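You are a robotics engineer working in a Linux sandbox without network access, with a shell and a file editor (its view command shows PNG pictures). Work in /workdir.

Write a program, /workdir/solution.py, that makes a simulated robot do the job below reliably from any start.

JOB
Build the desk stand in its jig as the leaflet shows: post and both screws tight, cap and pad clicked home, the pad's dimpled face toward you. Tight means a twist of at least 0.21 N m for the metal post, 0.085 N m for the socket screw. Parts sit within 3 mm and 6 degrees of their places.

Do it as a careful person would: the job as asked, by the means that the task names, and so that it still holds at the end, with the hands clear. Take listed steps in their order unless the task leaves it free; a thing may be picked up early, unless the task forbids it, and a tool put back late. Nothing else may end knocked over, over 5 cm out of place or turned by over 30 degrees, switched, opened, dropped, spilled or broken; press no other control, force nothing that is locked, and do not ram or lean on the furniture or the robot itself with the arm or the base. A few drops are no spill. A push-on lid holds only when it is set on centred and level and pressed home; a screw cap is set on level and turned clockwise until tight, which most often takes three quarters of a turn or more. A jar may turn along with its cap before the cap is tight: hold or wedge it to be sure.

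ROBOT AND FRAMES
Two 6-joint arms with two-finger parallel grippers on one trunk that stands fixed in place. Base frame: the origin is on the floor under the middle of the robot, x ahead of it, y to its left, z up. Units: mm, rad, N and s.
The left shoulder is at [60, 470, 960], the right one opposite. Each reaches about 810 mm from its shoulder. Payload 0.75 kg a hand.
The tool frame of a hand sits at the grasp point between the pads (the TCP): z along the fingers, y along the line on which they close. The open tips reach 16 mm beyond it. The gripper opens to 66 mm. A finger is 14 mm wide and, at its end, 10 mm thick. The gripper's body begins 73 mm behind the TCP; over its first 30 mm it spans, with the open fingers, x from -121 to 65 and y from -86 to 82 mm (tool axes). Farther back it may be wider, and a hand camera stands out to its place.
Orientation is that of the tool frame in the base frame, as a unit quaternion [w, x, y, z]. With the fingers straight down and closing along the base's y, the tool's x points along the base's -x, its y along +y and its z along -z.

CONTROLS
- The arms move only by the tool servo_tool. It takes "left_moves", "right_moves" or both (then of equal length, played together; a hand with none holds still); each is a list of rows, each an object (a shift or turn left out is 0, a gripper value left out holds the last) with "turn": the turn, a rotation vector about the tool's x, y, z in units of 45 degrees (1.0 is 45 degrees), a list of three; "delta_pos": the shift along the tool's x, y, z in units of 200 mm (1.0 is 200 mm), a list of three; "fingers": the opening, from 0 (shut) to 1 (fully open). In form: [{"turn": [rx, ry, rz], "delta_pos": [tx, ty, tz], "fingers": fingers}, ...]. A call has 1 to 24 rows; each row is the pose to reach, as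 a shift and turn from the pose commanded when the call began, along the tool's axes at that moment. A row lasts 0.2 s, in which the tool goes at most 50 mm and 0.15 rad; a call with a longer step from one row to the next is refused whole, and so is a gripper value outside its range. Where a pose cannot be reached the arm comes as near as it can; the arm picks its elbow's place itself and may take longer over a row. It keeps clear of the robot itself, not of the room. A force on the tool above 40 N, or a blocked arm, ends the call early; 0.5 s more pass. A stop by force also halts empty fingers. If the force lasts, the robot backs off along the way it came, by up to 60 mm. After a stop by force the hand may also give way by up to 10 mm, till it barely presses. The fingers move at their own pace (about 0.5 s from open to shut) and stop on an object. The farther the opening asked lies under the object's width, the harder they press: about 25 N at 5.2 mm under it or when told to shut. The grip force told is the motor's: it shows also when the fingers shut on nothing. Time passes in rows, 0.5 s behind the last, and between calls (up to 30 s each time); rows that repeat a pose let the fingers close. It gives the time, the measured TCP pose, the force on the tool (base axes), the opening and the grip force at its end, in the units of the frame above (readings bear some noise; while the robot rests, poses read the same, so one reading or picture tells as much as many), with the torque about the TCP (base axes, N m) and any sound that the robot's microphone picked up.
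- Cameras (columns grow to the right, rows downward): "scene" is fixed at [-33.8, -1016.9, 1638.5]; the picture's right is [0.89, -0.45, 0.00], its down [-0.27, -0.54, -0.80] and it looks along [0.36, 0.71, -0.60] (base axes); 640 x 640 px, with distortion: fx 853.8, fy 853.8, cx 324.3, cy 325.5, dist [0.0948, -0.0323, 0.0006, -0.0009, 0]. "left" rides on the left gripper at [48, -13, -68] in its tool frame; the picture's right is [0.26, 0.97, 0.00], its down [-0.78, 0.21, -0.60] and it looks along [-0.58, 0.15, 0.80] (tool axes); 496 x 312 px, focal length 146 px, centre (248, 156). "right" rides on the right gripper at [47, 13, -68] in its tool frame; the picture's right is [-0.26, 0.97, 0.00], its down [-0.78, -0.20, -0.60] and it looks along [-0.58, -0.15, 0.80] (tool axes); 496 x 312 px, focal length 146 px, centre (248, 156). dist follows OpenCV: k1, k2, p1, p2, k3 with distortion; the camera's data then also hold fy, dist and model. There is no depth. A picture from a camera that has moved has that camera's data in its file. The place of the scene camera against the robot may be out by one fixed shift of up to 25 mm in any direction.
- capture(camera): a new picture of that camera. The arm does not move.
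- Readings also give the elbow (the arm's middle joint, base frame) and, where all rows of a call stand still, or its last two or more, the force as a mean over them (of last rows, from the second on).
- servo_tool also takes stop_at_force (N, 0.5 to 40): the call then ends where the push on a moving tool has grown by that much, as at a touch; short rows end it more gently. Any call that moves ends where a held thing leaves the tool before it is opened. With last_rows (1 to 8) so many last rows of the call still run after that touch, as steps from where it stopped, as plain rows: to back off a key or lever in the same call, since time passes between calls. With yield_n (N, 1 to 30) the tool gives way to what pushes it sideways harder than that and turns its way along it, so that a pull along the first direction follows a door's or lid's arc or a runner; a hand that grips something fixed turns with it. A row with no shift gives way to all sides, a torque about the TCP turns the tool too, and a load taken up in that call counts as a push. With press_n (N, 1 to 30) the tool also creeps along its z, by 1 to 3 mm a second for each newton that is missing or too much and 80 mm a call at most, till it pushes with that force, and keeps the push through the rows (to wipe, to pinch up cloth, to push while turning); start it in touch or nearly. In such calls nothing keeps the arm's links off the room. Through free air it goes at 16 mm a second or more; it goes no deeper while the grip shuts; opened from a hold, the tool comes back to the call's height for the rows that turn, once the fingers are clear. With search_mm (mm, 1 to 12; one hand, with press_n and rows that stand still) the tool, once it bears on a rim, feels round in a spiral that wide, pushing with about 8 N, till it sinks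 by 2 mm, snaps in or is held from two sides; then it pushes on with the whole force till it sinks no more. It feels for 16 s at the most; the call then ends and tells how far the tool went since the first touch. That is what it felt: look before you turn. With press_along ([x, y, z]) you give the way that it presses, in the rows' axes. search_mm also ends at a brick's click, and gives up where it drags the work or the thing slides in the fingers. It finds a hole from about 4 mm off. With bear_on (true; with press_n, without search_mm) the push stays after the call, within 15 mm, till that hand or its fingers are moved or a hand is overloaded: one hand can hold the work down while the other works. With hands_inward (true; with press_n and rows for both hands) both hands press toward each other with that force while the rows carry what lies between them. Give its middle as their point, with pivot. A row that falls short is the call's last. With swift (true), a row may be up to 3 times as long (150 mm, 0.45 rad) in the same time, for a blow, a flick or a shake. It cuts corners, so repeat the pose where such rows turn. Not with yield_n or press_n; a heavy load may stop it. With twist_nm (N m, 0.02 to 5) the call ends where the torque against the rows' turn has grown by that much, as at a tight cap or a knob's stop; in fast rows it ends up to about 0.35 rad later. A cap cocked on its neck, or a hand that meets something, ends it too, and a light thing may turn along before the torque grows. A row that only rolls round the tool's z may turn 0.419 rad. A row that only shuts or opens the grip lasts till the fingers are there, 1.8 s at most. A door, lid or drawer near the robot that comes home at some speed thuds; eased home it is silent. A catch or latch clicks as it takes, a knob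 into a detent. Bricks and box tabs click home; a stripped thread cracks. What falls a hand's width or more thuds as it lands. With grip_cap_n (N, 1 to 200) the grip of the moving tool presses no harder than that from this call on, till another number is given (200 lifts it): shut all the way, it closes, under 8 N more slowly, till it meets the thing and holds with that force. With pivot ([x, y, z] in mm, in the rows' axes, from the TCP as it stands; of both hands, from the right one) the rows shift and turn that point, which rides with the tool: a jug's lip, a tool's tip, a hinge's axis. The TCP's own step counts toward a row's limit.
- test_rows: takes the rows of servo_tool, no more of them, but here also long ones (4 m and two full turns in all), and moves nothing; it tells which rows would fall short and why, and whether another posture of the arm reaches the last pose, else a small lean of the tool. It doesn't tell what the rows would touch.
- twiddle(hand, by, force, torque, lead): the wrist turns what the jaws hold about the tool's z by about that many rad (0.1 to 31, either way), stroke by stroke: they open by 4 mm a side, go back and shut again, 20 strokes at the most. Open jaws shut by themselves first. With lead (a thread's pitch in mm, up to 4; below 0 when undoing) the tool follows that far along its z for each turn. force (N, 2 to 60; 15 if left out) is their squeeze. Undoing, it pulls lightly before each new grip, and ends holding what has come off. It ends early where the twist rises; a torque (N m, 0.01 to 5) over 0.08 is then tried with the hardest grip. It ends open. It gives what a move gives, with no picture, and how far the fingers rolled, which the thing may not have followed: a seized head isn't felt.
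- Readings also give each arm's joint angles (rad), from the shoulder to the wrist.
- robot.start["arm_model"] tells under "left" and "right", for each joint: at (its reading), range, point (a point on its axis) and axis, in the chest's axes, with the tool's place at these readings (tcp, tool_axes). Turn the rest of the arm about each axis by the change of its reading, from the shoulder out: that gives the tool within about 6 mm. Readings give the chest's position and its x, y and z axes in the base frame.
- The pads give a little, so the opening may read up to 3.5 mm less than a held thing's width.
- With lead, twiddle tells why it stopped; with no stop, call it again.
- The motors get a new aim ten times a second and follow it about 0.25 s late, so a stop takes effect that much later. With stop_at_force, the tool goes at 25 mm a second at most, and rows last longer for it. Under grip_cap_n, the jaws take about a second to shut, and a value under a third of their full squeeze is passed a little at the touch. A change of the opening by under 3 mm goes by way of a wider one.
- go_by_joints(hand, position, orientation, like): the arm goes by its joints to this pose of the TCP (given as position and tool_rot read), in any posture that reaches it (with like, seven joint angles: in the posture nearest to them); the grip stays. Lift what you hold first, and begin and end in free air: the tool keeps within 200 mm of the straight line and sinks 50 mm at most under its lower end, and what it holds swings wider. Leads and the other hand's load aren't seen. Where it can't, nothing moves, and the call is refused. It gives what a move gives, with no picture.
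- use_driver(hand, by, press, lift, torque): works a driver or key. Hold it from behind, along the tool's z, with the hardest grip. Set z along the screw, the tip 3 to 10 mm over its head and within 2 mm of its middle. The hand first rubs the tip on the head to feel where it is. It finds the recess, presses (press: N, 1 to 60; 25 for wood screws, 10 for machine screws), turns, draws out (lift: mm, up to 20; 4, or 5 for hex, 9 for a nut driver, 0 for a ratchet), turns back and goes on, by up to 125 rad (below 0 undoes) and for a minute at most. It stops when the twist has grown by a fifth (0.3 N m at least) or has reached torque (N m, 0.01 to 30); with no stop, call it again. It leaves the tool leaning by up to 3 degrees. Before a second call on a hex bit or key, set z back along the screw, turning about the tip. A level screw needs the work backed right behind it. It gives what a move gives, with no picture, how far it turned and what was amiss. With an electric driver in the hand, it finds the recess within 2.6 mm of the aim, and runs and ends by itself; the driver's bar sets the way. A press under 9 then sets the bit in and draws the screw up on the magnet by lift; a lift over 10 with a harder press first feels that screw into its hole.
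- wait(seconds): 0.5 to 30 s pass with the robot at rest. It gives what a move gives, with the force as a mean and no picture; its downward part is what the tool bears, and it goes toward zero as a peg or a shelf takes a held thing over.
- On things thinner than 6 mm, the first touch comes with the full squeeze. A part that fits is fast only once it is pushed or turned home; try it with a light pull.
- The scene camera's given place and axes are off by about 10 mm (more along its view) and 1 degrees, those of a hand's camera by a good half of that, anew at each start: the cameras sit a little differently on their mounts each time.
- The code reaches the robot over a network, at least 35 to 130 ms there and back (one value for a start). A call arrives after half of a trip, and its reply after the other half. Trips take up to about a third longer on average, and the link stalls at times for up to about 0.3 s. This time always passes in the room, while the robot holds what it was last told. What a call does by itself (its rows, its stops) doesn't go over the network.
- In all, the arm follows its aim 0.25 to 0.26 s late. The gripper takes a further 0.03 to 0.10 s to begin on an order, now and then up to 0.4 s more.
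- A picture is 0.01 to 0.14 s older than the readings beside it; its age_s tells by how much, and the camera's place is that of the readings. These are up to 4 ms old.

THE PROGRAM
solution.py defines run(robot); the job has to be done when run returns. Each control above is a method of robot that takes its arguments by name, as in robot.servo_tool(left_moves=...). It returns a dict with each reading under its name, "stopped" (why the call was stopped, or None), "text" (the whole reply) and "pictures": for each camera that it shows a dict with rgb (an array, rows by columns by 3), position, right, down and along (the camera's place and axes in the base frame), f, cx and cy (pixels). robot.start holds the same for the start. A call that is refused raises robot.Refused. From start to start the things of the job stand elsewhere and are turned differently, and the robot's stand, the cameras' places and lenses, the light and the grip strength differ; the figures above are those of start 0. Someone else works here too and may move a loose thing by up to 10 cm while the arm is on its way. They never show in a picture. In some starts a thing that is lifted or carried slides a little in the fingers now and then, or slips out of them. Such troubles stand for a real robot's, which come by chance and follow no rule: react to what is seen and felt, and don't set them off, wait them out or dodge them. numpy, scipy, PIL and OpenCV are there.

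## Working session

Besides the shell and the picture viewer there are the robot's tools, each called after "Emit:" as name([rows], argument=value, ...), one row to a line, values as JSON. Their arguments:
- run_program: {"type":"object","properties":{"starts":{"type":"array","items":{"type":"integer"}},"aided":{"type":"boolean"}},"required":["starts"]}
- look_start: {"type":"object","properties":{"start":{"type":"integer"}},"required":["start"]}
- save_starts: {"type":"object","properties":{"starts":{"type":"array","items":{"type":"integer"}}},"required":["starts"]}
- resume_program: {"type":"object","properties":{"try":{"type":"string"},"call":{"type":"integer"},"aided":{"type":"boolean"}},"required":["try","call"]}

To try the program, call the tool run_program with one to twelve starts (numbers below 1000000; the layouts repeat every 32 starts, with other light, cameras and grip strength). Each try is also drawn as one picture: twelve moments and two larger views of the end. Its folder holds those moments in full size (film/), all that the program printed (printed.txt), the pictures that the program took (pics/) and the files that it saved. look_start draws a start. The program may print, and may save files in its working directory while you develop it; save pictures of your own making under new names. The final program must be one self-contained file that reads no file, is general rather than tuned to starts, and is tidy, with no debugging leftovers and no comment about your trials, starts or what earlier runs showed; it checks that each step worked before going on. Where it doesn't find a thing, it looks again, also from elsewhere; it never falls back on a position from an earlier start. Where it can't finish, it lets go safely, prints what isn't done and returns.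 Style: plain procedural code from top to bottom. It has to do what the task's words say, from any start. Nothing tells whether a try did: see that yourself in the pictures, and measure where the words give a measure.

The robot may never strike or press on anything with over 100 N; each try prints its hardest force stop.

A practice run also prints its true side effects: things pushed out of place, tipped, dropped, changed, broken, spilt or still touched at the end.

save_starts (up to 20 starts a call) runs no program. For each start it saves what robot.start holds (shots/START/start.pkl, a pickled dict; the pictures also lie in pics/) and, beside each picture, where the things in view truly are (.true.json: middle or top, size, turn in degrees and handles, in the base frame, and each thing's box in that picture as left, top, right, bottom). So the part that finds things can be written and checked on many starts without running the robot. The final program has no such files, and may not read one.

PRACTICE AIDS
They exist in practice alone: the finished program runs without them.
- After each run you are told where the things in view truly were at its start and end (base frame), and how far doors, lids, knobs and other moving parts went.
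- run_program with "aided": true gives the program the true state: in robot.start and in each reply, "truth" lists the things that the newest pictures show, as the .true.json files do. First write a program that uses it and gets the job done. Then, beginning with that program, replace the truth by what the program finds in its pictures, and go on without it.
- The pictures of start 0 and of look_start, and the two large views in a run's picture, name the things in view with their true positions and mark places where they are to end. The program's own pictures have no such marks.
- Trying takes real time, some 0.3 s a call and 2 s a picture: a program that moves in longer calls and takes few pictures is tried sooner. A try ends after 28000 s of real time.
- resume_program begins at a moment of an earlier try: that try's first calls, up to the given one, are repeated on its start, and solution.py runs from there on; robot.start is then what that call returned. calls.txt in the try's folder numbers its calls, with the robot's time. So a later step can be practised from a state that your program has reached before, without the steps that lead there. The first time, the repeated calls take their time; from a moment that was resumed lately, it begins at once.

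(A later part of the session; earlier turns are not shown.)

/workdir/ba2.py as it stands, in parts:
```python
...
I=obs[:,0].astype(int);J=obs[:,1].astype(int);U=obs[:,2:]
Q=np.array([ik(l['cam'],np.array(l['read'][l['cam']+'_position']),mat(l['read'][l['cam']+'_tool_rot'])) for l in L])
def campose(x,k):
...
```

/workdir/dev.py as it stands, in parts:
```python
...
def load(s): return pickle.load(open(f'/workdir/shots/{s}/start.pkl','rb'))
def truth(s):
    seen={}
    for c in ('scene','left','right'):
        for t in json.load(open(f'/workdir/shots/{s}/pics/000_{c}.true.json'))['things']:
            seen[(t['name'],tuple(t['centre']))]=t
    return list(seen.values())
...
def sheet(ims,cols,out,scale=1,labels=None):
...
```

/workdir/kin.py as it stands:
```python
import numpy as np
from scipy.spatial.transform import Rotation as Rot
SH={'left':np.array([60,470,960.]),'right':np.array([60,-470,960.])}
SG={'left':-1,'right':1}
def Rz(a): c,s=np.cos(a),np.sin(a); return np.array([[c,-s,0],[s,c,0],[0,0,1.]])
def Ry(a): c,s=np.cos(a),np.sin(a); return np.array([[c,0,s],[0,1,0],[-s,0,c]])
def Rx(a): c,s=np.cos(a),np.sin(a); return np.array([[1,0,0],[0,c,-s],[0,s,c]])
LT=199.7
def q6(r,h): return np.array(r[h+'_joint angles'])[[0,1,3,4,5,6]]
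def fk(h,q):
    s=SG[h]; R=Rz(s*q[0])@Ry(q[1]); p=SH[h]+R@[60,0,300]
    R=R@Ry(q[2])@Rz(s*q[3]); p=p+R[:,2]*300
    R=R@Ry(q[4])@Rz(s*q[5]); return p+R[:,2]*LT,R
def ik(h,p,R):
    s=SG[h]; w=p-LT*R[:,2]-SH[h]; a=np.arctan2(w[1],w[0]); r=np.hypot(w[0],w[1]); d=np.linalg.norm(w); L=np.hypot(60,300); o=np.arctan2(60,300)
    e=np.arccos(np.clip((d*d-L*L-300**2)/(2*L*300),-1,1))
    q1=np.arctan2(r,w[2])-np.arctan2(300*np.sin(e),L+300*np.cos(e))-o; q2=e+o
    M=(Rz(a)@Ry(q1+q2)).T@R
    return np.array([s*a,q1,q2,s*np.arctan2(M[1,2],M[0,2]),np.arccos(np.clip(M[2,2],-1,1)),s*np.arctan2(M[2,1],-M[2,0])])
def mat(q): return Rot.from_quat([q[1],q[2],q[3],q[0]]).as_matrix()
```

View /workdir/v/a.png

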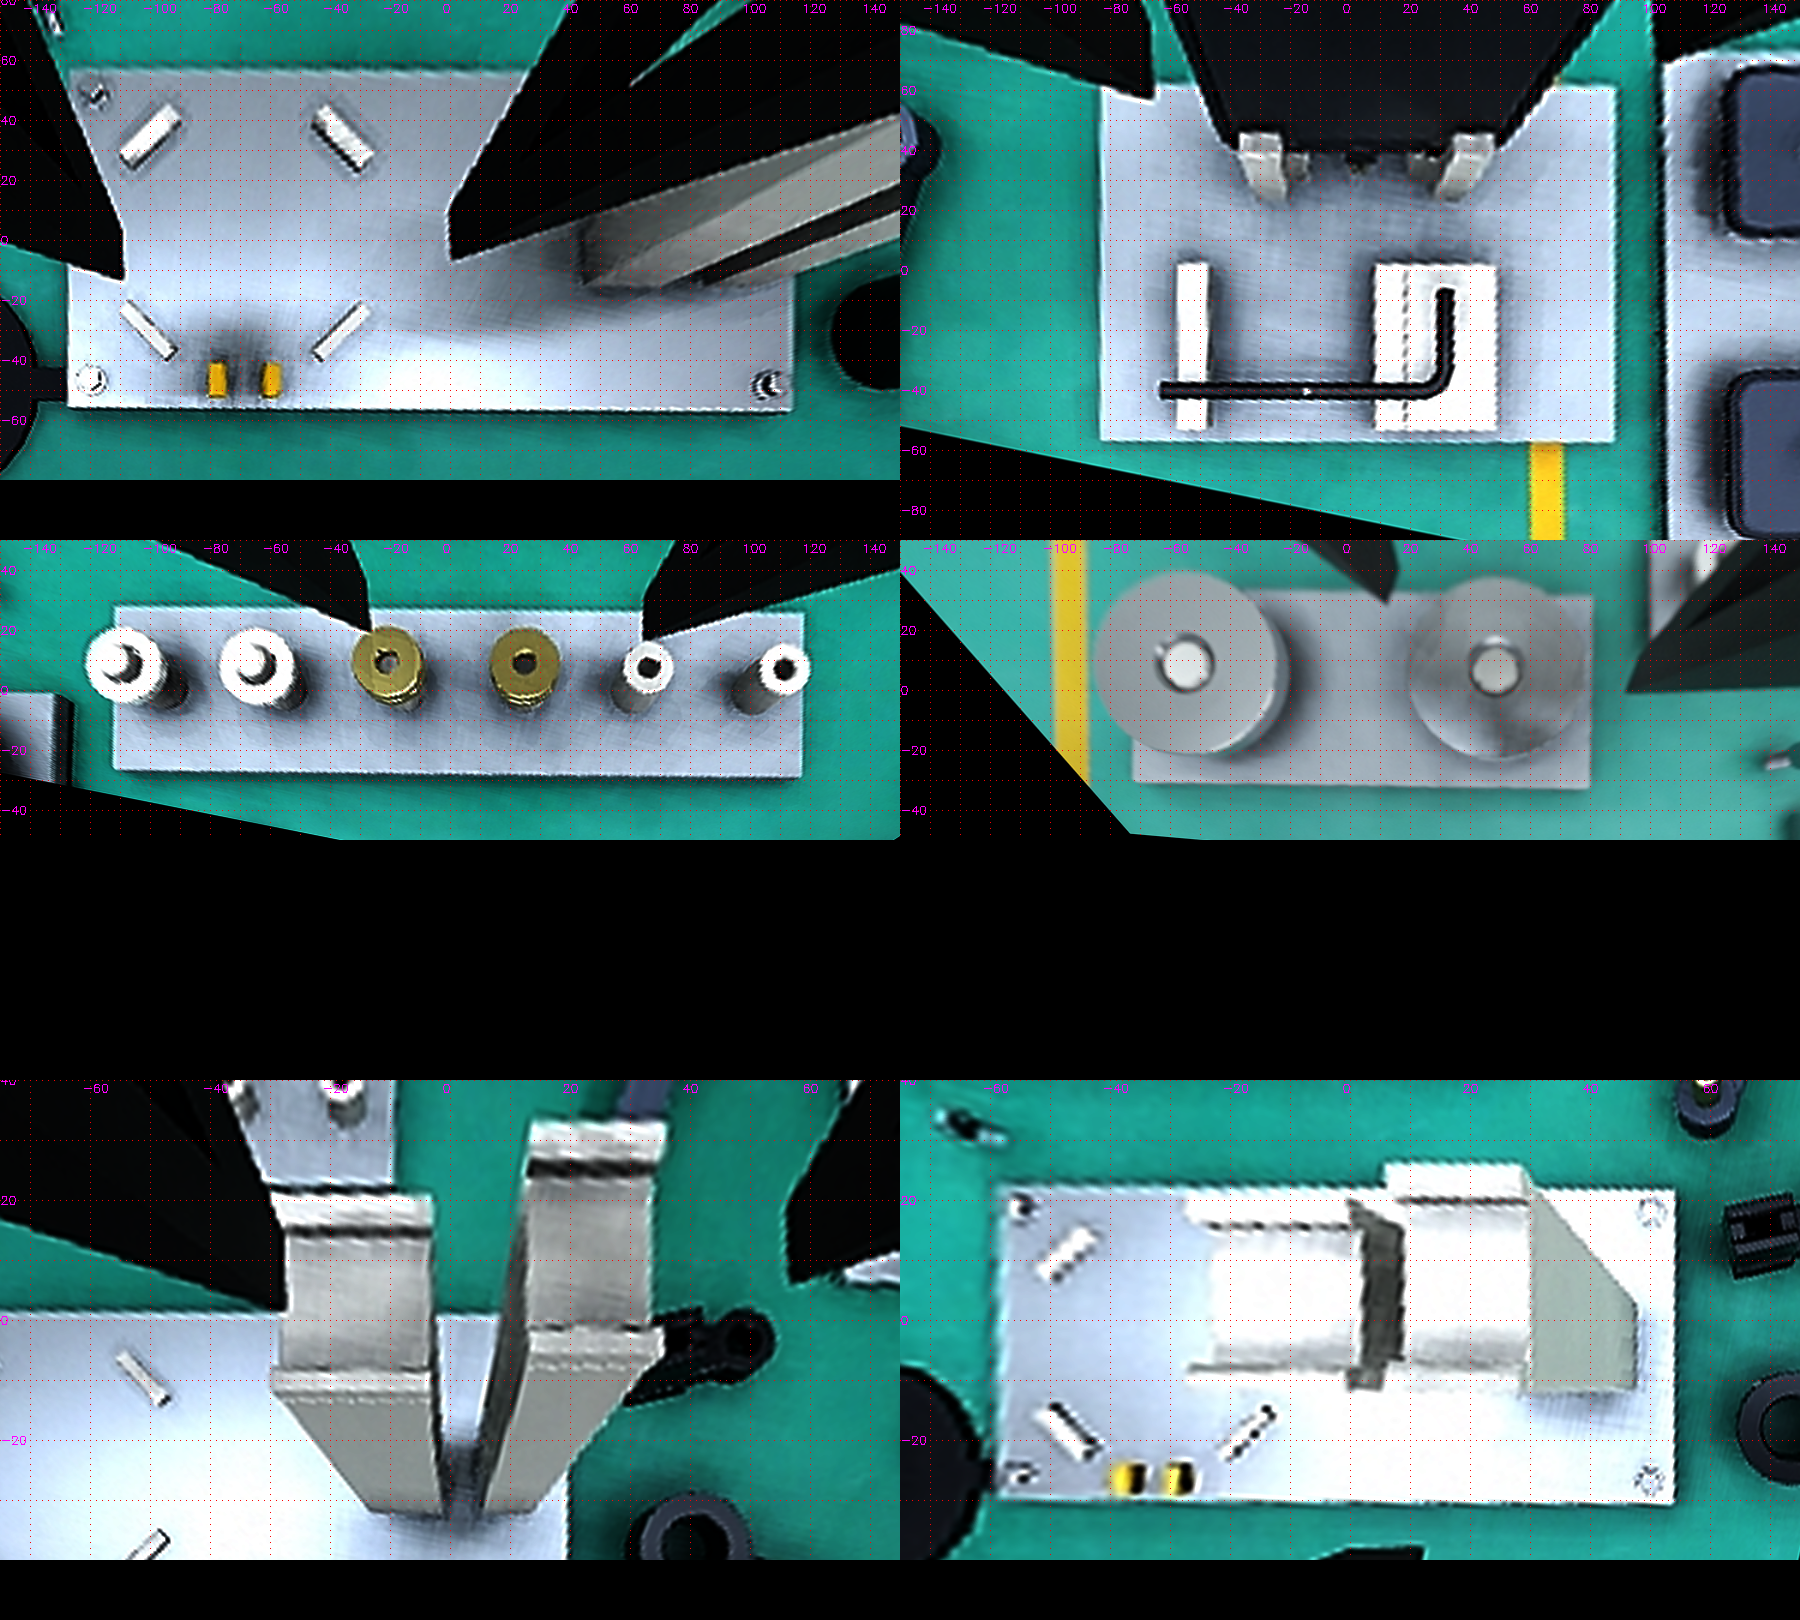

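```bash
cd /workdir; cat > vis.py <<'EOF'
import numpy as np, cv2
from kin import *
F,CX,CY=145.9,247.5,155.5
def disc(x,y,z0,z1,r,hole=0.): return (0,x,y,z0,z1,r,hole,0.)
def block(x,y,z0,z1,length,width,yaw=0.): return (1,x,y,z0,z1,length/2,width/2,np.radians(yaw))
def edges(solids,eye,step):
    P,T,K=[],[],[]
    def line(a,b,k):
        a,b=np.array(a,float),np.array(b,float); L=np.linalg.norm(b-a); n=int(L/step+0.537)
        if n:
            P.append(a+np.outer((np.arange(n)+.5)/n,b-a)); T.append(np.tile((b-a)/L,(n,1))); K.append(np.full(n,k))
    for k,(kind,x,y,z0,z1,a,b,yaw) in enumerate(solids):
        if kind==0:
            for r in (a,b) if b else (a,):
                n=max(12,int(6.283*r/step)); t=np.arange(n)*2*np.pi/n; c,s=np.cos(t),np.sin(t)
                for z in (z0,z1):
                    P.append(np.c_[x+r*c,y+r*s,np.full(n,z)]); T.append(np.c_[-s,c,0*c]); K.append(np.full(n,k))
            d=np.hypot(eye[0]-x,eye[1]-y)
            if d>a*1.05:
                for s in (-1,1):
                    t=np.arctan2(eye[1]-y,eye[0]-x)+s*np.arccos(a/d); u,v=x+a*np.cos(t),y+a*np.sin(t)
                    line((u,v,z0),(u,v,z1),k)
        else:
            c=np.array([[a,b],[-a,b],[-a,-b],[a,-b]])@Rz(yaw)[:2,:2].T+[x,y]
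            for i in range(4):
                line((*c[i],z0),(*c[i],z1),k)
                for z in (z0,z1): line((*c[i],z),(*c[i-1],z),k)
    return np.vstack(P),np.vstack(T),np.concatenate(K)
def hidden(solids,P,eye,grow=-0.15):
    out=np.zeros(len(P),bool); D=eye-P+1e-9
    for kind,x,y,z0,z1,a,b,yaw in solids:
        u,v=(z0-grow-P[:,2])/D[:,2],(z1+grow-P[:,2])/D[:,2]
        lo,hi=np.maximum(np.minimum(u,v),0),np.minimum(np.maximum(u,v),1)
        p,d=P[:,:2]-[x,y],D[:,:2]
        if kind==0:
            A,B=(d*d).sum(1),(p*d).sum(1); w=np.sqrt(np.maximum(B*B-A*((p*p).sum(1)-(a+grow)**2),0))
            lo,hi=np.maximum(lo,(-B-w)/A),np.minimum(hi,(-B+w)/A)
            hit=hi>lo
            if b: hit&=np.maximum(np.hypot(*(p+d*lo[:,None]).T),np.hypot(*(p+d*hi[:,None]).T))>b-grow
        else:
            r=Rz(yaw)[:2,:2]; p,d=p@r,d@r; e=np.array([a,b])+grow
            u,v=(-e-p)/d,(e-p)/d
            hit=np.minimum(hi,np.maximum(u,v).min(1))>np.maximum(lo,np.minimum(u,v).max(1))
        out|=hit
    return out
def buried(solids,P,K):
    out=np.zeros(len(P),bool)
    for k,(kind,x,y,z0,z1,a,b,yaw) in enumerate(solids):
        p=P[:,:2]-[x,y]; top=np.array([s[4] for s in solids])[K]
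        if kind==0: r=np.hypot(*p.T); i=(r<a+.05)&(r>b-.05)
        else: i=(abs(p@Rz(yaw)[:2,:2])<np.array([a,b])+.05).all(1)
        out|=i&(K!=k)&(P[:,2]>z0-.05)&(P[:,2]<z1+.3)&(top<z1+.3)
    return out
def project(P,eye,M):
    c=(P-eye)@M; z=np.maximum(c[...,2:],1.)
    return F*c[...,:2]/z+[CX,CY]
def sample(img,uv):
    uv=uv.astype(np.float32); return cv2.remap(img,uv[...,0],uv[...,1],cv2.INTER_LINEAR,borderMode=cv2.BORDER_REPLICATE)
def prepare(rgb):
    g=(rgb.astype(np.float32)/255)**0.7
    g=cv2.GaussianBlur(g,(0,0),0.6)
    return np.dstack([cv2.Sobel(g,-1,1,0,ksize=3),cv2.Sobel(g,-1,0,1,ksize=3)]).reshape(*g.shape[:2],2,3)*(255/8)
def profile(grad,uv,n,reach):
    s=np.arange(-np.ceil(reach*2)-1,np.ceil(reach*2)+1.1)/2
    at=(uv[:,None]+s[None,:,None]*n[:,None]).astype(np.float32)
    gx,gy=(cv2.remap(np.ascontiguousarray(grad[:,:,i]),at[...,0],at[...,1],cv2.INTER_CUBIC) for i in (0,1))
    nx,ny=n[:,None,0,None],n[:,None,1,None]
    along=np.sqrt(((gx*nx+gy*ny)**2).mean(2)); across=np.sqrt(((gy*nx-gx*ny)**2).mean(2))
    return s,along,across
def find_edges(grad,uv,n,sigma):
    s,g,x=profile(grad,uv,n,2.5*sigma+.5)
    m=g[:,1:-1]; peak=(m>g[:,:-2])&(m>=g[:,2:])&(x[:,1:-1]<0.6*m)
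    sc=peak*m/(m+25)*np.exp(-.5*(s[1:-1]/(sigma+.4))**2)
    k=sc.argmax(1); i=np.arange(len(k)); a,b,c=g[i,k],g[i,k+1],g[i,k+2]
    off=s[k+1]+0.25*(a-c)/np.minimum(a-2*b+c,-1e-6)
    return off,np.where((sc[i,k]>0)&(b>2.5),b/(b+12),0)
EOF
cat > cal.py <<'EOF'
from dev import *; from vis import *
import sys,time
np.set_printoptions(suppress=True,precision=2,linewidth=170)
DIM0=dict(jx0=-62,jx1=192,jw=120,jz=8,nr=47.5,nl=24,nw=4,nz=13,yx=9.5,yy=-50.5,yl=5,yw=10,yz=13,
 t1x=130,t1l=24,t1w=32,t1z=131,t1r=137,t2x=162,t2l=20,t2w=32,t2z=144,t2r=150,rw=3.5,
 fz=3,tabw=12,sr=8,sz=36,tr=4,
 dnr=16,dh=7,dnz=25,dbz=3,
 slh=16.5,pr=16,pnr=11,pz=80,
 ch=11.5,cz=16,cx=50,cpr=12,cbw=18,cbz=11,cez=12,pinr=5,pinh=3,
 ax=90,ah=5.5,az=12,ar=11,aw=18,abx=72,abz=12,
 hx=33,hr=12,hh=5.5,hz=12,hbw=16,hl=26,hw=16,hfw=24,hfz=6,
 bz=3,bpr=8,nh=6,npr=5,npz=22,cuh=3.5,cuz=21.5,spr=8,sph=3.3,spz=16,
 wl=165,ww=66,wh=8.5,wpr=7,wpz=24,wsr=14,
 rl=180,rw2=125,ry=-35,rz=3,pdz=27,shr=5,shz=12,capz=13,capr=19.5)
def models(d):
    g=type('D',(),d)
    m={}
    m['jig']=[block((g.jx0+g.jx1)/2,0,0,g.jz,g.jx1-g.jx0,g.jw)]+[block(g.nr*np.cos(np.radians(a)),g.nr*np.sin(np.radians(a)),g.jz,g.nz,g.nw,g.nl,a) for a in (45,135,225,315)]+[block(s*g.yx,g.yy,g.jz,g.yz,g.yl,g.yw) for s in (-1,1)]
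    for x,l,w,z,r in ((g.t1x,g.t1l,g.t1w,g.t1z,g.t1r),(g.t2x,g.t2l,g.t2w,g.t2z,g.t2r)):
        m['jig']+=[block(x,0,g.jz,z,l,w)]+[block(x,s*(w-g.rw)/2,z,r,l,g.rw) for s in (-1,1)]
    m['foot']=[disc(0,0,0,g.fz,45),block(0,-50,0,g.fz,g.tabw,14),disc(0,0,g.fz,g.sz,g.sr),disc(0,0,g.sz,52,g.tr)]
    m['dome']=[disc(0,0,0,g.dbz,45),disc(0,0,g.dnz,33,g.dnr,g.dh)]
    m['sleeve']=[disc(0,0,0,80,20,g.slh)]
    m['post']=[disc(0,0,0,g.pz,g.pr),disc(0,0,g.pz,111,g.pnr)]
    m['collar']=[disc(0,0,0,g.cz,21,g.ch),block(30,0,0,g.cbz,30,g.cbw),disc(g.cx,0,0,g.cez,g.cpr),disc(g.cx,0,g.cez,30.5,g.pinr,g.pinh)]
    m['arm']=[disc(0,0,0,g.az,g.ar,g.ah),block(40,0,0,g.abz,66,g.aw),block((g.abx+g.ax)/2,0,0,g.az,g.ax-g.abx,24),disc(g.ax,0,0,g.az,12),disc(g.ax,0,g.az,32,g.pinr,g.pinh)]
    m['holder']=[disc(0,0,0,g.hz,g.hr,g.hh),block(15,0,0,g.hz,14,g.hbw),block(g.hx,0,0,g.hfz,g.hl,g.hfw),block(g.hx,0,g.hfz,32,g.hl,g.hw)]
    m['cap']=[disc(0,0,0,g.capz,g.capr)]
    m['screw']=[disc(0,0,0,g.shz,3),disc(0,0,g.shz,18,g.shr)]
    b=[block(0,0,0,g.bz,250,60)]
    for i in range(6):
        x=-107.5+43*i
        if i<2: b+=[disc(x,0,g.bz,16,g.bpr),disc(x,0,16,18,12,g.nh),disc(x,0,18,g.npz,g.npr)]
        elif i<4: b+=[disc(x,0,g.bz,16,g.bpr),disc(x,0,16,g.cuz,11,g.cuh)]
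        else: b+=[disc(x,0,g.bz,g.spz,g.spr,g.sph)]
    m['board']=b
    m['tray']=[block(0,0,0,g.bz,g.wl,g.ww)]+[s for x in (-47.5,47.5) for s in (disc(x,0,g.bz,16,g.wsr),disc(x,0,16,22,28,g.wh),disc(x,0,22,g.wpz,g.wpr))]
    m['rack']=[block(0,g.ry,0,g.rz,g.rl,g.rw2)]
    m['pad']=[block(0,0,g.pdz,132,86,8)]
    return m
MOUNT={'left':np.array([48.,-12.9,-67.6]),'right':np.array([48.,12.9,-67.6])}
AXES={'left':np.array([[0.2560,0.9667,0],[-0.7750,0.2053,-0.5977],[-0.5778,0.1530,0.8017]]).T,'right':np.array([[-0.2560,0.9667,0],[-0.7750,-0.2053,-0.5977],[-0.5778,-0.1530,0.8017]]).T}
for h in AXES: AXES[h]=Rot.from_matrix(AXES[h]).as_matrix()
NC=18
SIG=np.array([2,2,2,3,3,3,4,4,4,.5,.5,.5,1,1,1,.5,.5,.5])
def truepose(h,q,y):
    r=(np.hypot(60,300)*np.sin(q[1]+.197)+300*np.sin(q[1]+q[2]))/500; t=np.sin(q[1]+q[2]+q[4]*np.cos(q[3]))
    dq=np.radians(y[:6]+np.array([0,y[12]*r+y[15]*t,y[13]*np.sin(q[1]+q[2])+y[16]*t,y[17]*np.sin(q[3])*np.sin(q[4]),y[14]*t,0]))
    return fk(h,q+dq)
def campose(h,q,y,e=np.zeros(6)):
    p,R=truepose(h,q,y)
    return p+e[:3]+R@(MOUNT[h]+y[6:9]),Rot.from_rotvec(np.radians(e[3:])).as_matrix()@R@Rot.from_rotvec(np.radians(y[9:12])).as_matrix()@AXES[h]
def readq(l):
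    h=l['cam']; c=l['pic']; M=Rot.from_matrix(np.array([c['right'],c['down'],c['along']]).T).as_matrix()
    return ik(h,np.array(l['read'][h+'_position']),M@AXES[h].T)
def world(P,t): return P@Rz(np.radians(t[2])).T+[t[0],t[1],750]
def local(P,t): return (P-[t[0],t[1],750])@Rz(np.radians(t[2]))
def visible(m,things,name,eye,M,mask):
    kind=name.rstrip('12'); t=things[name]; e=local(eye,t); step=max(1.5,np.linalg.norm(e)/80)
    P,T,K=edges(m[kind],e,step); W=world(P,t); uv=project(W,eye,M)
    ok=(((W-eye)@M)[:,2]>20)&(uv[:,0]>4)&(uv[:,0]<491)&(uv[:,1]>4)&(uv[:,1]<307)
    ok[ok]=mask[uv[ok,1].astype(int),uv[ok,0].astype(int)]
    if ok.sum()<6: return None
    ok&=~buried(m[kind],P,K)
    for n2,t2 in things.items():
        i=np.where(ok)[0]; ok[i]=~hidden(m[n2.rstrip('12')],local(W[i],t2),local(eye,t2),-.15 if n2==name else 2)
    if ok.sum()<6: return None
    d=project(world(P[ok]+T[ok]*.1,t),eye,M)-uv[ok]; L=np.linalg.norm(d,axis=1)
    return dict(step=step,ok=ok,P=P[ok],uv=uv[ok],n=np.c_[-d[:,1],d[:,0]]/L[:,None],w=np.minimum(1,L*10*step/1.5),e=e,K=K[ok])
def fit(L,things,cal,dims,sigmas,free_dims=(),wobble=None,anchor={},verbose=True):
    masks={h:cv2.erode((np.percentile(np.array([l['pic']['rgb'].max(2) for l in L if l['cam']==h]),75,axis=0)>90).astype(np.uint8),np.ones((7,7)))>0 for h in cal}
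    names=list(things); H=list(cal); nd=len(free_dims); o1=NC*len(H); o2=o1+3*len(names); o3=o2+nd; N=o3+(6*len(L) if wobble else 0)
    for l in L: l.setdefault('e',np.zeros(6)); l['q']=readq(l)
    for sg in sigmas:
        A=np.zeros((N,N)); b=np.zeros(N); m=models(dims); md=[models({**dims,k:dims[k]+1e-3}) for k in free_dims]; stat={}
        for li,l in enumerate(L):
            h=l['cam']; eye,M=campose(h,l['q'],cal[h],l['e']); grad=prepare(l['pic']['rgb'])
            cams=[campose(h,l['q'],cal[h]+1e-3*v,l['e']) for v in np.eye(NC)]; idx0=list(H.index(h)*NC+np.arange(NC))
            if wobble: cams+=[campose(h,l['q'],cal[h],l['e']+1e-3*v) for v in np.eye(6)]; idx0+=list(o3+6*li+np.arange(6))
            for ni,name in enumerate(names):
                t=things[name]; kind=name.rstrip('12')
                if np.linalg.norm(local(eye,t))>450: continue
                v=visible(m,things,name,eye,M,masks[h])
                if v is None: continue
                W=world(v['P'],t); s_px=max(.5,sg*F/np.median(((W-eye)@M)[:,2]))
                off,w=find_edges(grad,v['uv'],v['n'],s_px); w=w*v['w']/(1+(off/s_px)**2)**2/.5**2/4
                U=[project(W,*c) for c in cams]+[project(world(v['P'],t+1e-3*d),eye,M) for d in np.eye(3)]; idx=idx0+list(o1+3*ni+np.arange(3))
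                for k in range(nd):
                    if md[k][kind]!=m[kind]:
                        P2=edges(md[k][kind],v['e'],v['step'])[0]
                        if len(P2)==len(v['ok']): U.append(project(world(P2[v['ok']],t),eye,M)); idx.append(o2+k)
                J=((np.array(U)-v['uv'])*v['n']).sum(2).T/1e-3
                A[np.ix_(idx,idx)]+=J.T@(J*w[:,None]); b[idx]+=J.T@(w*off); stat.setdefault(name,[]).append(abs(off[w>0.01]))
        x=np.r_[np.concatenate([cal[h] for h in H]),np.zeros(3*len(names)),np.zeros(nd)]; pr=np.r_[np.tile(1/SIG**2,len(H)),np.full(3*len(names),1e-2),np.full(nd,1.)]
        for n,a in anchor.items(): i=o1+3*names.index(n); x[i:i+2]=things[n][:2]-a; pr[i:i+2]=1/.3**2
        if wobble: x=np.r_[x,np.concatenate([l['e'] for l in L])]; pr=np.r_[pr,np.tile(np.repeat(1/np.array(wobble)**2,3),len(L))]
        dx=np.linalg.solve(A+np.diag(pr),b-pr*x)
        for i,h in enumerate(H): cal[h]=cal[h]+dx[i*NC:(i+1)*NC]
        for i,n in enumerate(names): things[n]=things[n]+dx[o1+3*i:o1+3*i+3]
        for k,n in enumerate(free_dims): dims[n]+=dx[o2+k]
        if wobble:
            for li,l in enumerate(L): l['e']=l['e']+dx[o3+6*li:o3+6*li+6]
        if verbose: print(sg,' '.join(f'{n}:{np.median(np.concatenate(v)):.2f}' for n,v in stat.items()),flush=True)
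    return masks
def overlay(l,things,cal,dims,S=3,only=None,mask=None):
    h=l['cam']; eye,M=campose(h,readq(l),cal[h],l.get('e',np.zeros(6))); m=models(dims)
    im=cv2.resize((255*(l['pic']['rgb']/255)**.7).astype(np.uint8),None,fx=S,fy=S,interpolation=cv2.INTER_CUBIC)
    for n in things:
        v=visible(m,things,n,eye,M,np.ones((312,496),bool))
        if v:
            for u in (v['uv']+.5)*S-.5: cv2.circle(im,(int(u[0]*8),int(u[1]*8)),6,(255,0,0),-1,cv2.LINE_AA,3)
    return im
def from_truth(T):
    th={}; g=lambda n:[t for t in T if t['name']==n]
    for k,n,off in (('foot','foot plate',(0,6)),('dome','base dome',(0,0)),('sleeve','grip sleeve',(0,0)),('post','metal post',(0,0)),('collar','arm collar',(-20.5,0)),('arm','swivel arm',(-45.5,0)),('holder','pad holder',(-17,0)),('cap','post cap',(0,0)),('pad','sample charging pad',(0,0)),('rack','sample charging pad',(0,0))):
        for t in g(n): th[k]=np.r_[t['centre'][:2]+Rz(np.radians(t['yaw']))[:2,:2]@off,t['yaw']]
    w=g('steel weight'); th['tray']=np.r_[np.mean([t['centre'][:2] for t in w],0),w[0]['yaw']]
    w=g('brass cup washer'); th['board']=np.r_[np.mean([t['centre'][:2] for t in w],0),w[0]['yaw']]
    for i,t in enumerate(g('socket screw')):
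        if t['foot_top_z'][0]<751: th['screw%d'%(i+1)]=np.r_[t['centre'][:2],0.]
    return th
EOF
cat > c1.py <<'EOF'
from cal import *
L=pickle.load(open('runs/006_start0/log.pkl','rb'))[14:]
th=from_truth(truth(0)); th['screw2']=np.array([497.,27,0]); anchor={k:th[k][:2].copy() for k in ('foot','dome','sleeve','post','cap','tray','board','screw1','screw2')}
th['jig']=np.array([412.,-47,-90]); dims=dict(DIM0)
cal={'left':np.r_[0.57,0.5,0.19,-0.73,-2.53,-0.19,0.57,1.92,2,-0.08,0.4,0,-0.31,0,0.65,0,0,0],'right':np.r_[0.02,0.1,-0.16,-1.45,-0.84,-1.99,0.6,0.6,3,-0.24,0,-0.09,-0.33,0.43,1.1,0,0,0]}
fit(L[::2],th,cal,dims,[6,5,4,3],anchor=anchor,free_dims=['jx0','jx1','jw','rl','rw2','ry','wl','ww'])
print(cal,th)
pickle.dump((th,cal,dims,anchor),open('c1.pkl','wb'))
sheet([overlay(L[k-14],th,cal,dims,2)[:440,100:900] for k in (50,54,61,70,72,120)],2,'v/a.png')
EOF
export OPENBLAS_NUM_THREADS=1; time python3 c1.py
```

```text
6 collar:2.05 holder:1.57 cap:1.32 arm:1.59 pad:1.73 rack:2.48 board:2.06 screw2:2.76 jig:3.33 foot:2.71 dome:3.15 tray:2.67 screw1:2.53 post:3.35 sleeve:2.74
5 collar:1.37 holder:1.04 cap:0.82 arm:1.12 pad:1.32 rack:0.44 board:1.20 screw2:1.72 jig:1.95 foot:1.30 dome:1.95 tray:1.31 screw1:2.11 post:2.40 sleeve:1.44
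4 collar:0.85 holder:0.78 cap:0.69 arm:0.85 pad:1.01 rack:0.29 board:0.84 screw2:1.06 jig:1.12 foot:0.66 dome:1.12 tray:0.81 screw1:1.42 post:1.78 sleeve:1.05
3 collar:0.61 holder:0.61 cap:0.64 arm:0.63 pad:0.81 rack:0.31 board:0.66 screw2:0.85 jig:0.88 foot:0.50 dome:0.74 tray:0.66 screw1:0.99 post:1.44 sleeve:0.92
{'left': array([ 0.5 ,  0.08,  0.31, -0.6 , -2.  , -0.19,  0.56,  1.73,  1.48, -0.  ,  0.46, -0.02, -0.12,  0.03,  0.69,  0.42, -0.87, -2.38]), 'right': array([ 0.32,  1.16,  0.12, -1.39, -1.  , -1.96, -0.4 , -0.1 , -4.67, -0.2 ,  0.27, -0.05, -0.82,  0.12, -0.36,  0.39, -0.14, -2.33])} {'foot': array([365.57,  76.79,  -0.34]), 'dome': array([407.42, 212.93,  23.86]), 'sleeve': array([631.37, 189.6 ,  33.43]), 'post': array([447.07, 312.61, 137.  ]), 'collar': array([ 386.41, -290.01, -114.58]), 'arm': array([ 597.87, -285.08,  161.59]), 'holder': array([ 466.03, -310.61,  103.53]), 'cap': array([ 432.58, -410.61, -169.79]), 'pad': array([ 587.05, -445.07,  -88.9 ]), 'rack': array([ 589.64, -445.55,  -90.92]), 'tray': array([526.97, 177.37, -91.67]), 'board': array([561.06, -53.03, -90.32]), 'screw1': array([597.43, 126.26,   0.02]), 'screw2': array([497.71,  26.25,   0.05]), 'jig': array([416.49, -45.73, -90.29])}
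real	0m52.226s
user	0m48.961s
sys	0m0.464s
```

View /workdir/v/a.png

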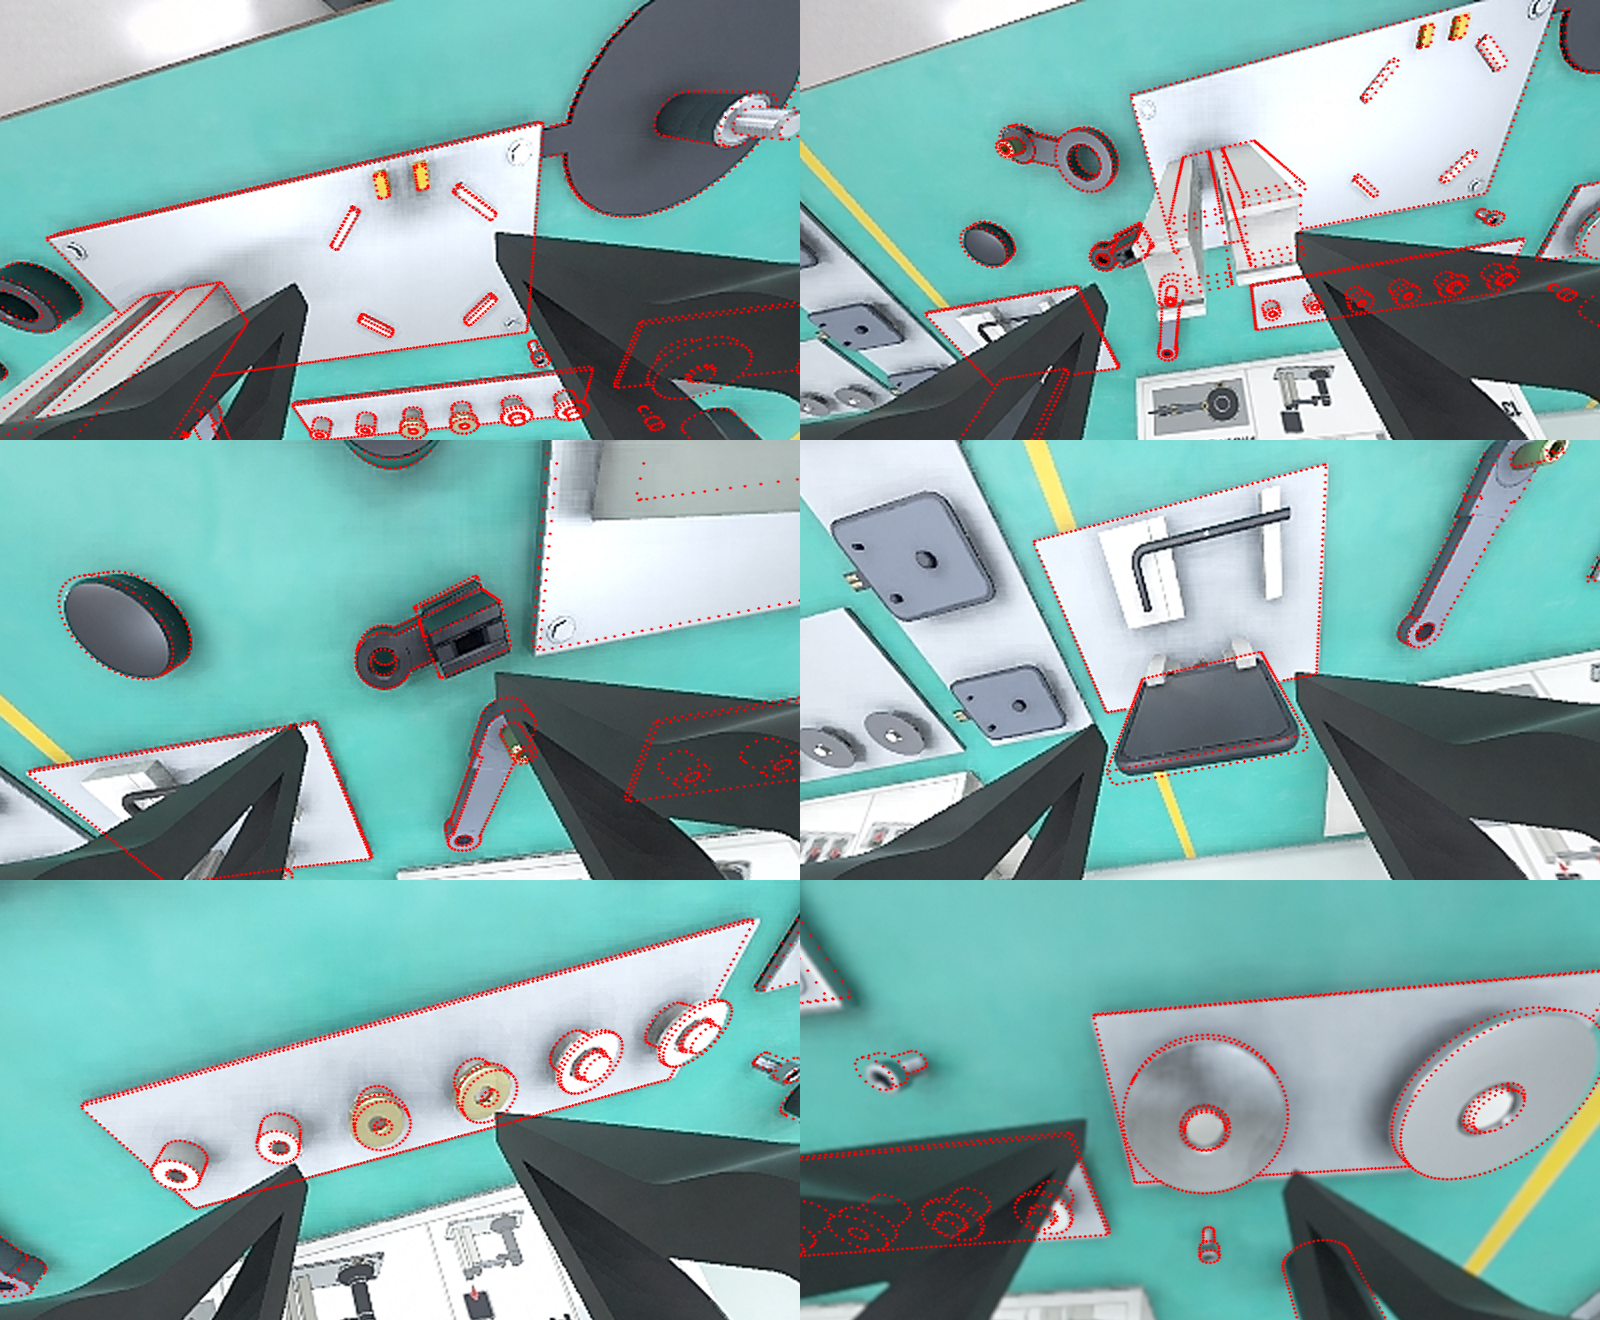

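```bash
cd /workdir; cat > c2.py <<'EOF'
from cal import *
L=pickle.load(open('runs/006_start0/log.pkl','rb'))
th,cal,dims,anchor=pickle.load(open('c1.pkl','rb'))
def tri(obs):
    A=np.zeros((3,3));b=np.zeros(3)
    for k,u,v in obs:
        l=L[k]; e,M=campose(l['cam'],readq(l),cal[l['cam']]); d=M@[(u-CX)/F,(v-CY)/F,1]; d/=np.linalg.norm(d); Q=np.eye(3)-np.outer(d,d); A+=Q; b+=Q@e
    return local(np.linalg.solve(A,b),th['jig'])
a=lambda x,y:(54,198+(x-480)/4-.4,58+(y-480)/4-.4)
b=lambda x,y:(56,180+(x-960)/4-.4,50+(y-480)/4-.4)
c=lambda x,y:(53,195+(x-1440)/4-.4,45+(y-480)/4-.4)
print('t2 far rail outer right',tri([a(606,890),b(1086,728),c(1663,940)]))
print('t2 near rail outer right',tri([a(557,738),c(1532,868)]))
print('t2 far rail outer left',tri([a(699,877),b(1122,833),c(1723,882)]))
print('t1 far rail outer right',tri([a(765,817),c(1757,782)]))
print('t1 near rail outer left',tri([a(891,640),c(1706,558)]))
print('t1 near rail outer right',tri([a(745,670),c(1622,692)]))
EOF
python3 c2.py
```

```text
t2 far rail outer right [184.65  17.59 163.5 ]
t2 near rail outer right [183.91 -14.83 162.06]
t2 far rail outer left [164.94  18.1  164.36]
t1 far rail outer right [149.26  18.83 145.84]
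t1 near rail outer left [122.25 -14.86 146.87]
t1 near rail outer right [149.   -15.09 146.63]
```

```bash
cd /workdir; python3 - <<'EOF'
import re
s=open('cal.py').read()
a=s.index('NC=18'); b=s.index('def campose')
s=s[:a]+'''NC=19
SIG=np.array([2,2,2,3,3,3,4,4,4,.5,.5,.5,1,1,2,2,1,1,1])
def truepose(h,q,y):
    s=SG[h]; B=Ry(q[1]+q[2]); W=B@Rz(s*q[3]); z=(W@Ry(q[4]))[:,2]
    hand=np.cross(z,[0,0,-1.]); upper=np.sin(q[1]+.197); fore=B[0,2]
    dq=y[:6]+[0,y[12]*upper+y[16]*fore+y[17]*hand[1],y[13]*fore+y[18]*hand[1],y[14]*s*hand@B[:,2],y[15]*hand@W[:,1],0]
    return fk(h,q+np.radians(dq))
'''+s[b:]
open('cal.py','w').write(s)
EOF
cat > c3.py <<'EOF'
from cal import *
L=pickle.load(open('runs/006_start0/log.pkl','rb'))[14:]
th,cal,dims,anchor=pickle.load(open('c1.pkl','rb'))
for h in cal: cal[h]=np.r_[cal[h][:12],cal[h][12]/2,cal[h][13],.5,.5,0,0,0]
dims.update(t1x=135,t1l=26,t1w=33,t1z=140,t1r=146,t2x=174,t2l=20,t2w=33,t2z=155,t2r=162)
fit(L[::2],th,cal,dims,[4,3,3],anchor=anchor,free_dims=['jx0','jx1','jw','rl','rw2','ry','wl','ww','t1x','t2x','t1r','t2r'])
fit(L,th,cal,dims,[2,2,1.5,1.5,1,1],anchor=anchor,free_dims=list(dims))
print(cal,th,{k:round(float(v),1) for k,v in dims.items()})
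pickle.dump((th,cal,dims,anchor),open('c3.pkl','wb'))
fit(L,th,cal,dims,[1.5,1,1],anchor=anchor,free_dims=list(dims),wobble=(1,.3))
print(cal,th,{k:round(float(v),1) for k,v in dims.items()})
E=np.array([l['e'] for l in L]); print(E.std(0)); print(E[::4])
pickle.dump((th,cal,dims,anchor,E),open('c3w.pkl','wb'))
EOF
export OPENBLAS_NUM_THREADS=1; time python3 c3.py
```

```text
4 collar:0.91 holder:1.33 cap:0.88 arm:1.76 pad:1.17 rack:1.27 board:1.43 screw2:1.09 jig:0.99 foot:1.01 dome:0.76 tray:0.78 screw1:1.18 post:1.21 sleeve:0.90
3 collar:0.51 holder:0.85 cap:0.62 arm:1.34 pad:0.87 rack:0.36 board:0.97 screw2:0.99 jig:0.75 foot:0.78 dome:0.63 tray:0.65 screw1:0.99 post:0.77 sleeve:0.91
3 collar:0.50 holder:0.56 cap:0.53 arm:0.99 pad:0.72 rack:0.33 board:0.78 screw2:0.93 jig:0.64 foot:0.69 dome:0.62 tray:0.61 screw1:0.92 post:0.65 sleeve:0.90
2 collar:0.45 holder:0.47 cap:0.50 arm:0.61 pad:0.68 rack:0.33 board:0.62 jig:0.59 screw2:0.82 foot:0.63 tray:0.59 screw1:0.81 dome:0.56 sleeve:0.92 post:0.56
2 collar:0.40 holder:0.39 cap:0.41 arm:0.43 pad:0.59 rack:0.30 board:0.56 jig:0.43 screw2:0.76 foot:0.49 tray:0.58 screw1:0.79 dome:0.50 sleeve:0.91 post:0.50
1.5 collar:0.39 holder:0.36 cap:0.40 arm:0.36 pad:0.52 rack:0.28 board:0.50 jig:0.37 screw2:0.68 foot:0.39 tray:0.54 screw1:0.73 dome:0.45 sleeve:0.85 post:0.47
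1.5 collar:0.40 holder:0.36 cap:0.38 arm:0.35 pad:0.52 rack:0.26 board:0.49 jig:0.35 screw2:0.66 foot:0.36 tray:0.52 screw1:0.72 dome:0.46 sleeve:0.85 post:0.47
1 collar:0.38 holder:0.34 cap:0.34 arm:0.32 pad:0.44 rack:0.26 board:0.46 jig:0.32 screw2:0.57 foot:0.34 tray:0.49 screw1:0.61 dome:0.45 sleeve:0.73 post:0.44
1 collar:0.37 holder:0.33 cap:0.32 arm:0.31 pad:0.44 rack:0.25 board:0.47 jig:0.32 screw2:0.56 foot:0.35 tray:0.49 screw1:0.60 dome:0.46 sleeve:0.73 post:0.46
{'left': array([ 0.57,  0.32, -0.08, -0.64, -1.82, -0.14,  1.11,  1.91,  1.25,  0.04,  0.39, -0.02,  0.11,  0.5 , 17.38,  0.67, -0.53,  0.69, -1.34]), 'right': array([ 0.45, -0.12,  0.53, -1.44, -0.7 , -1.88,  0.44, -0.78, -0.3 , -0.3 ,  0.16, -0.04, -0.15, -0.15,  7.06,  0.78,  0.04,  0.93, -1.6 ])} {'foot': array([364.49,  78.  ,  -0.47]), 'dome': array([406.52, 213.41,  24.58]), 'sleeve': array([630.72, 190.06,  34.28]), 'post': array([447.88, 313.35, 137.06]), 'collar': array([ 384.98, -290.59, -113.8 ]), 'arm': array([ 596.02, -285.34,  161.57]), 'holder': array([ 464.72, -310.81,  102.39]), 'cap': array([ 431.88, -410.84, -169.62]), 'pad': array([ 586.2 , -445.65,  -88.96]), 'rack': array([ 588.11, -445.38,  -90.8 ]), 'tray': array([526.4 , 177.59, -91.85]), 'board': array([559.8 , -52.11, -90.4 ]), 'screw1': array([596.51, 126.46,   0.05]), 'screw2': array([497.9 ,  26.64,   0.07]), 'jig': array([415.98, -45.04, -90.04])} {'jx0': -64.5, 'jx1': 200.3, 'jw': 122.9, 'jz': 5.6, 'nr': 49.0, 'nl': 23.9, 'nw': 5.4, 'nz': 9.1, 'yx': 9.6, 'yy': -52.4, 'yl': 5.9, 'yw': 11.1, 'yz': 9.6, 't1x': 137.2, 't1l': 27.7, 't1w': 33.6, 't1z': 139.0, 't1r': 144.4, 't2x': 176.3, 't2l': 19.8, 't2w': 33.8, 't2z': 155.6, 't2r': 161.2, 'rw': 4.4, 'fz': 0.6, 'tabw': 12.3, 'sr': 7.8, 'sz': 33.6, 'tr': 3.3, 'dnr': 19.4, 'dh':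 7.8, 'dnz': 31.4, 'dbz': 4.0, 'slh': 17.3, 'pr': 15.6, 'pnr': 10.5, 'pz': 80.4, 'ch': 11.8, 'cz': 17.9, 'cx': 49.7, 'cpr': 12.0, 'cbw': 17.6, 'cbz': 11.1, 'cez': 10.1, 'pinr': 5.1, 'pinh': 3.2, 'ax': 88.9, 'ah': 5.9, 'az': 11.7, 'ar': 11.9, 'aw': 17.6, 'abx': 71.4, 'abz': 11.4, 'hx': 33.9, 'hr': 12.0, 'hh': 6.0, 'hz': 11.7, 'hbw': 17.7, 'hl': 23.9, 'hw': 17.3, 'hfw': 24.1, 'hfz': 4.1, 'bz': 3.0, 'bpr': 7.4, 'nh': 5.3, 'npr': 5.3, 'npz': 21.7, 'cuh': 3.5, 'cuz': 20.2, 'spr': 8.1, 'sph': 3.7, 'spz': 16.7, 'wl': 164.3, 'ww': 70.2, 'wh': 8.3, 'wpr': 6.6, 'wpz': 20.2, 'wsr': 13.3, 'rl': 179.2, 'rw2': 124.8, 'ry': -35.0, 'rz': 3.0, 'pdz': 28.5, 'shr': 4.3, 'shz': 15.2, 'capz': 10.5, 'capr': 19.5}
1.5 collar:0.39 holder:0.32 cap:0.33 arm:0.34 pad:0.53 rack:0.25 board:0.51 jig:0.33 screw2:0.61 foot:0.36 tray:0.51 screw1:0.67 dome:0.48 sleeve:0.83 post:0.49
1 collar:0.32 holder:0.27 cap:0.27 arm:0.26 pad:0.38 rack:0.19 board:0.46 jig:0.24 screw2:0.54 foot:0.26 tray:0.45 screw1:0.60 dome:0.41 sleeve:0.66 post:0.36
1 collar:0.29 holder:0.25 cap:0.25 arm:0.25 pad:0.38 rack:0.18 board:0.45 jig:0.22 screw2:0.52 foot:0.23 tray:0.44 screw1:0.59 dome:0.39 sleeve:0.63 post:0.35
{'left': array([ 0.59,  0.27,  0.44, -0.57, -1.94,  0.18,  1.61,  1.55, -0.6 ,  0.  ,  0.47, -0.03,  0.28,  0.32,  2.21, -0.7 , -0.73,  0.01,  0.12]), 'right': array([ 0.46, -0.02,  0.55, -1.41, -0.59, -1.98,  0.86, -0.53, -1.61, -0.24,  0.15, -0.05,  0.03, -0.2 ,  1.77, -0.14, -0.14,  0.23, -0.57])} {'foot': array([362.56,  77.2 ,  -0.17]), 'dome': array([403.8 , 213.15,  24.79]), 'sleeve': array([628.88, 191.67,  34.43]), 'post': array([445.2 , 313.97, 137.06]), 'collar': array([ 384.05, -290.55, -113.75]), 'arm': array([ 595.57, -285.34,  161.57]), 'holder': array([ 464.02, -310.75,  102.32]), 'cap': array([ 431.2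 , -411.28, -169.62]), 'pad': array([ 586.09, -446.04,  -88.96]), 'rack': array([ 587.84, -446.01,  -90.76]), 'tray': array([524.07, 178.48, -91.44]), 'board': array([558.79, -51.73, -90.2 ]), 'screw1': array([595.59, 127.37,   0.06]), 'screw2': array([496.72,  26.72,   0.07]), 'jig': array([414.69, -45.11, -89.87])} {'jx0': -64.3, 'jx1': 200.3, 'jw': 123.0, 'jz': 6.1, 'nr': 48.8, 'nl': 23.9, 'nw': 5.6, 'nz': 9.9, 'yx': 9.4, 'yy': -52.5, 'yl': 5.9, 'yw': 10.9, 'yz': 11.3, 't1x': 136.9, 't1l': 27.9, 't1w': 33.6, 't1z': 140.5, 't1r': 146.0, 't2x': 176.1, 't2l': 19.8, 't2w': 33.7, 't2z': 157.1, 't2r': 162.6, 'rw': 4.5, 'fz': 1.6, 'tabw': 12.3, 'sr': 7.8, 'sz': 33.7, 'tr': 3.3, 'dnr': 19.5, 'dh': 7.9, 'dnz': 32.0, 'dbz': 4.7, 'slh': 17.5, 'pr': 15.8, 'pnr': 10.6, 'pz': 80.8, 'ch': 11.9, 'cz': 19.0, 'cx': 49.9, 'cpr': 11.9, 'cbw': 17.3, 'cbz': 12.0, 'cez': 11.5, 'pinr': 5.1, 'pinh': 3.2, 'ax': 89.0, 'ah': 6.0, 'az': 12.1, 'ar': 11.9, 'aw': 17.5, 'abx': 71.6, 'abz': 11.9, 'hx': 33.9, 'hr': 12.0, 'hh': 6.1, 'hz': 12.4, 'hbw': 17.6, 'hl': 23.9, 'hw': 17.5, 'hfw': 24.5, 'hfz': 2.8, 'bz': 3.2, 'bpr': 7.4, 'nh': 5.6, 'npr': 5.3, 'npz': 21.0, 'cuh': 3.1, 'cuz': 19.7, 'spr': 8.2, 'sph': 3.7, 'spz': 17.0, 'wl': 164.9, 'ww': 70.4, 'wh': 8.3, 'wpr': 6.5, 'wpz': 20.4, 'wsr': 13.2, 'rl': 180.3, 'rw2': 125.3, 'ry': -35.0, 'rz': 2.9, 'pdz': 28.5, 'shr': 4.4, 'shz': 15.6, 'capz': 10.9, 'capr': 19.6}
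[0.34 0.72 0.35 0.14 0.12 0.08]
[[-0.07 -0.18 -0.12 -0.1   0.07 -0.1 ]
 [-0.12 -0.27 -0.14 -0.09  0.03 -0.19]
 [-0.24 -0.27  0.66 -0.09  0.   -0.11]
 [-0.19 -0.49 -0.46 -0.03 -0.05 -0.02]
 [-0.09 -0.33  0.04 -0.01  0.03  0.08]
 [-0.46 -0.02  0.29  0.08  0.1   0.08]
 [ 0.4   0.34  0.24 -0.05  0.01 -0.07]
 [-0.19  0.96  0.3  -0.1   0.07  0.02]
 [ 0.06  0.45  0.76  0.14  0.08 -0.  ]
 [-0.33  0.49  0.03 -0.02  0.06  0.08]
 [-0.06 -0.17 -0.42  0.03 -0.    0.  ]
 [ 0.4  -0.48  0.73  0.04  0.16  0.1 ]
 [ 0.35 -0.41  0.02  0.11  0.13  0.09]
 [-0.08 -1.05  0.42  0.11 -0.    0.05]
 [-0.57 -0.72 -0.05 -0.19 -0.31 -0.03]
 [-0.48  0.65 -0.08  0.08  0.14  0.07]
 [-0.32  0.15 -0.03  0.11  0.19 -0.1 ]
 [-0.26  0.18 -0.11  0.12  0.22 -0.04]
 [-0.29  0.56  0.17  0.33  0.02  0.08]
 [-0.06 -0.12  0.25  0.06  0.15  0.08]
 [-0.02 -0.52  0.08 -0.2   0.12 -0.13]
 [ 0.04  0.1   0.11 -0.05  0.07  0.1 ]
 [-0.23  0.77  0.43  0.09 -0.06  0.07]
 [ 0.02 -0.91 -0.23 -0.12 -0.03  0.09]
 [-0.1  -0.65 -0.82 -0.07 -0.22 -0.01]
 [-0.05 -1.92 -0.34 -0.12 -0.03 -0.03]
 [-0.72  0.06 -0.18 -0.27 -0.09  0.1 ]
 [-0.74  0.66  0.08  0.08  0.    0.06]
 [-0.43  0.95 -0.17  0.04 -0.31  0.09]]
real	7m48.136s
user	7m40.331s
sys	0m0.594s
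```

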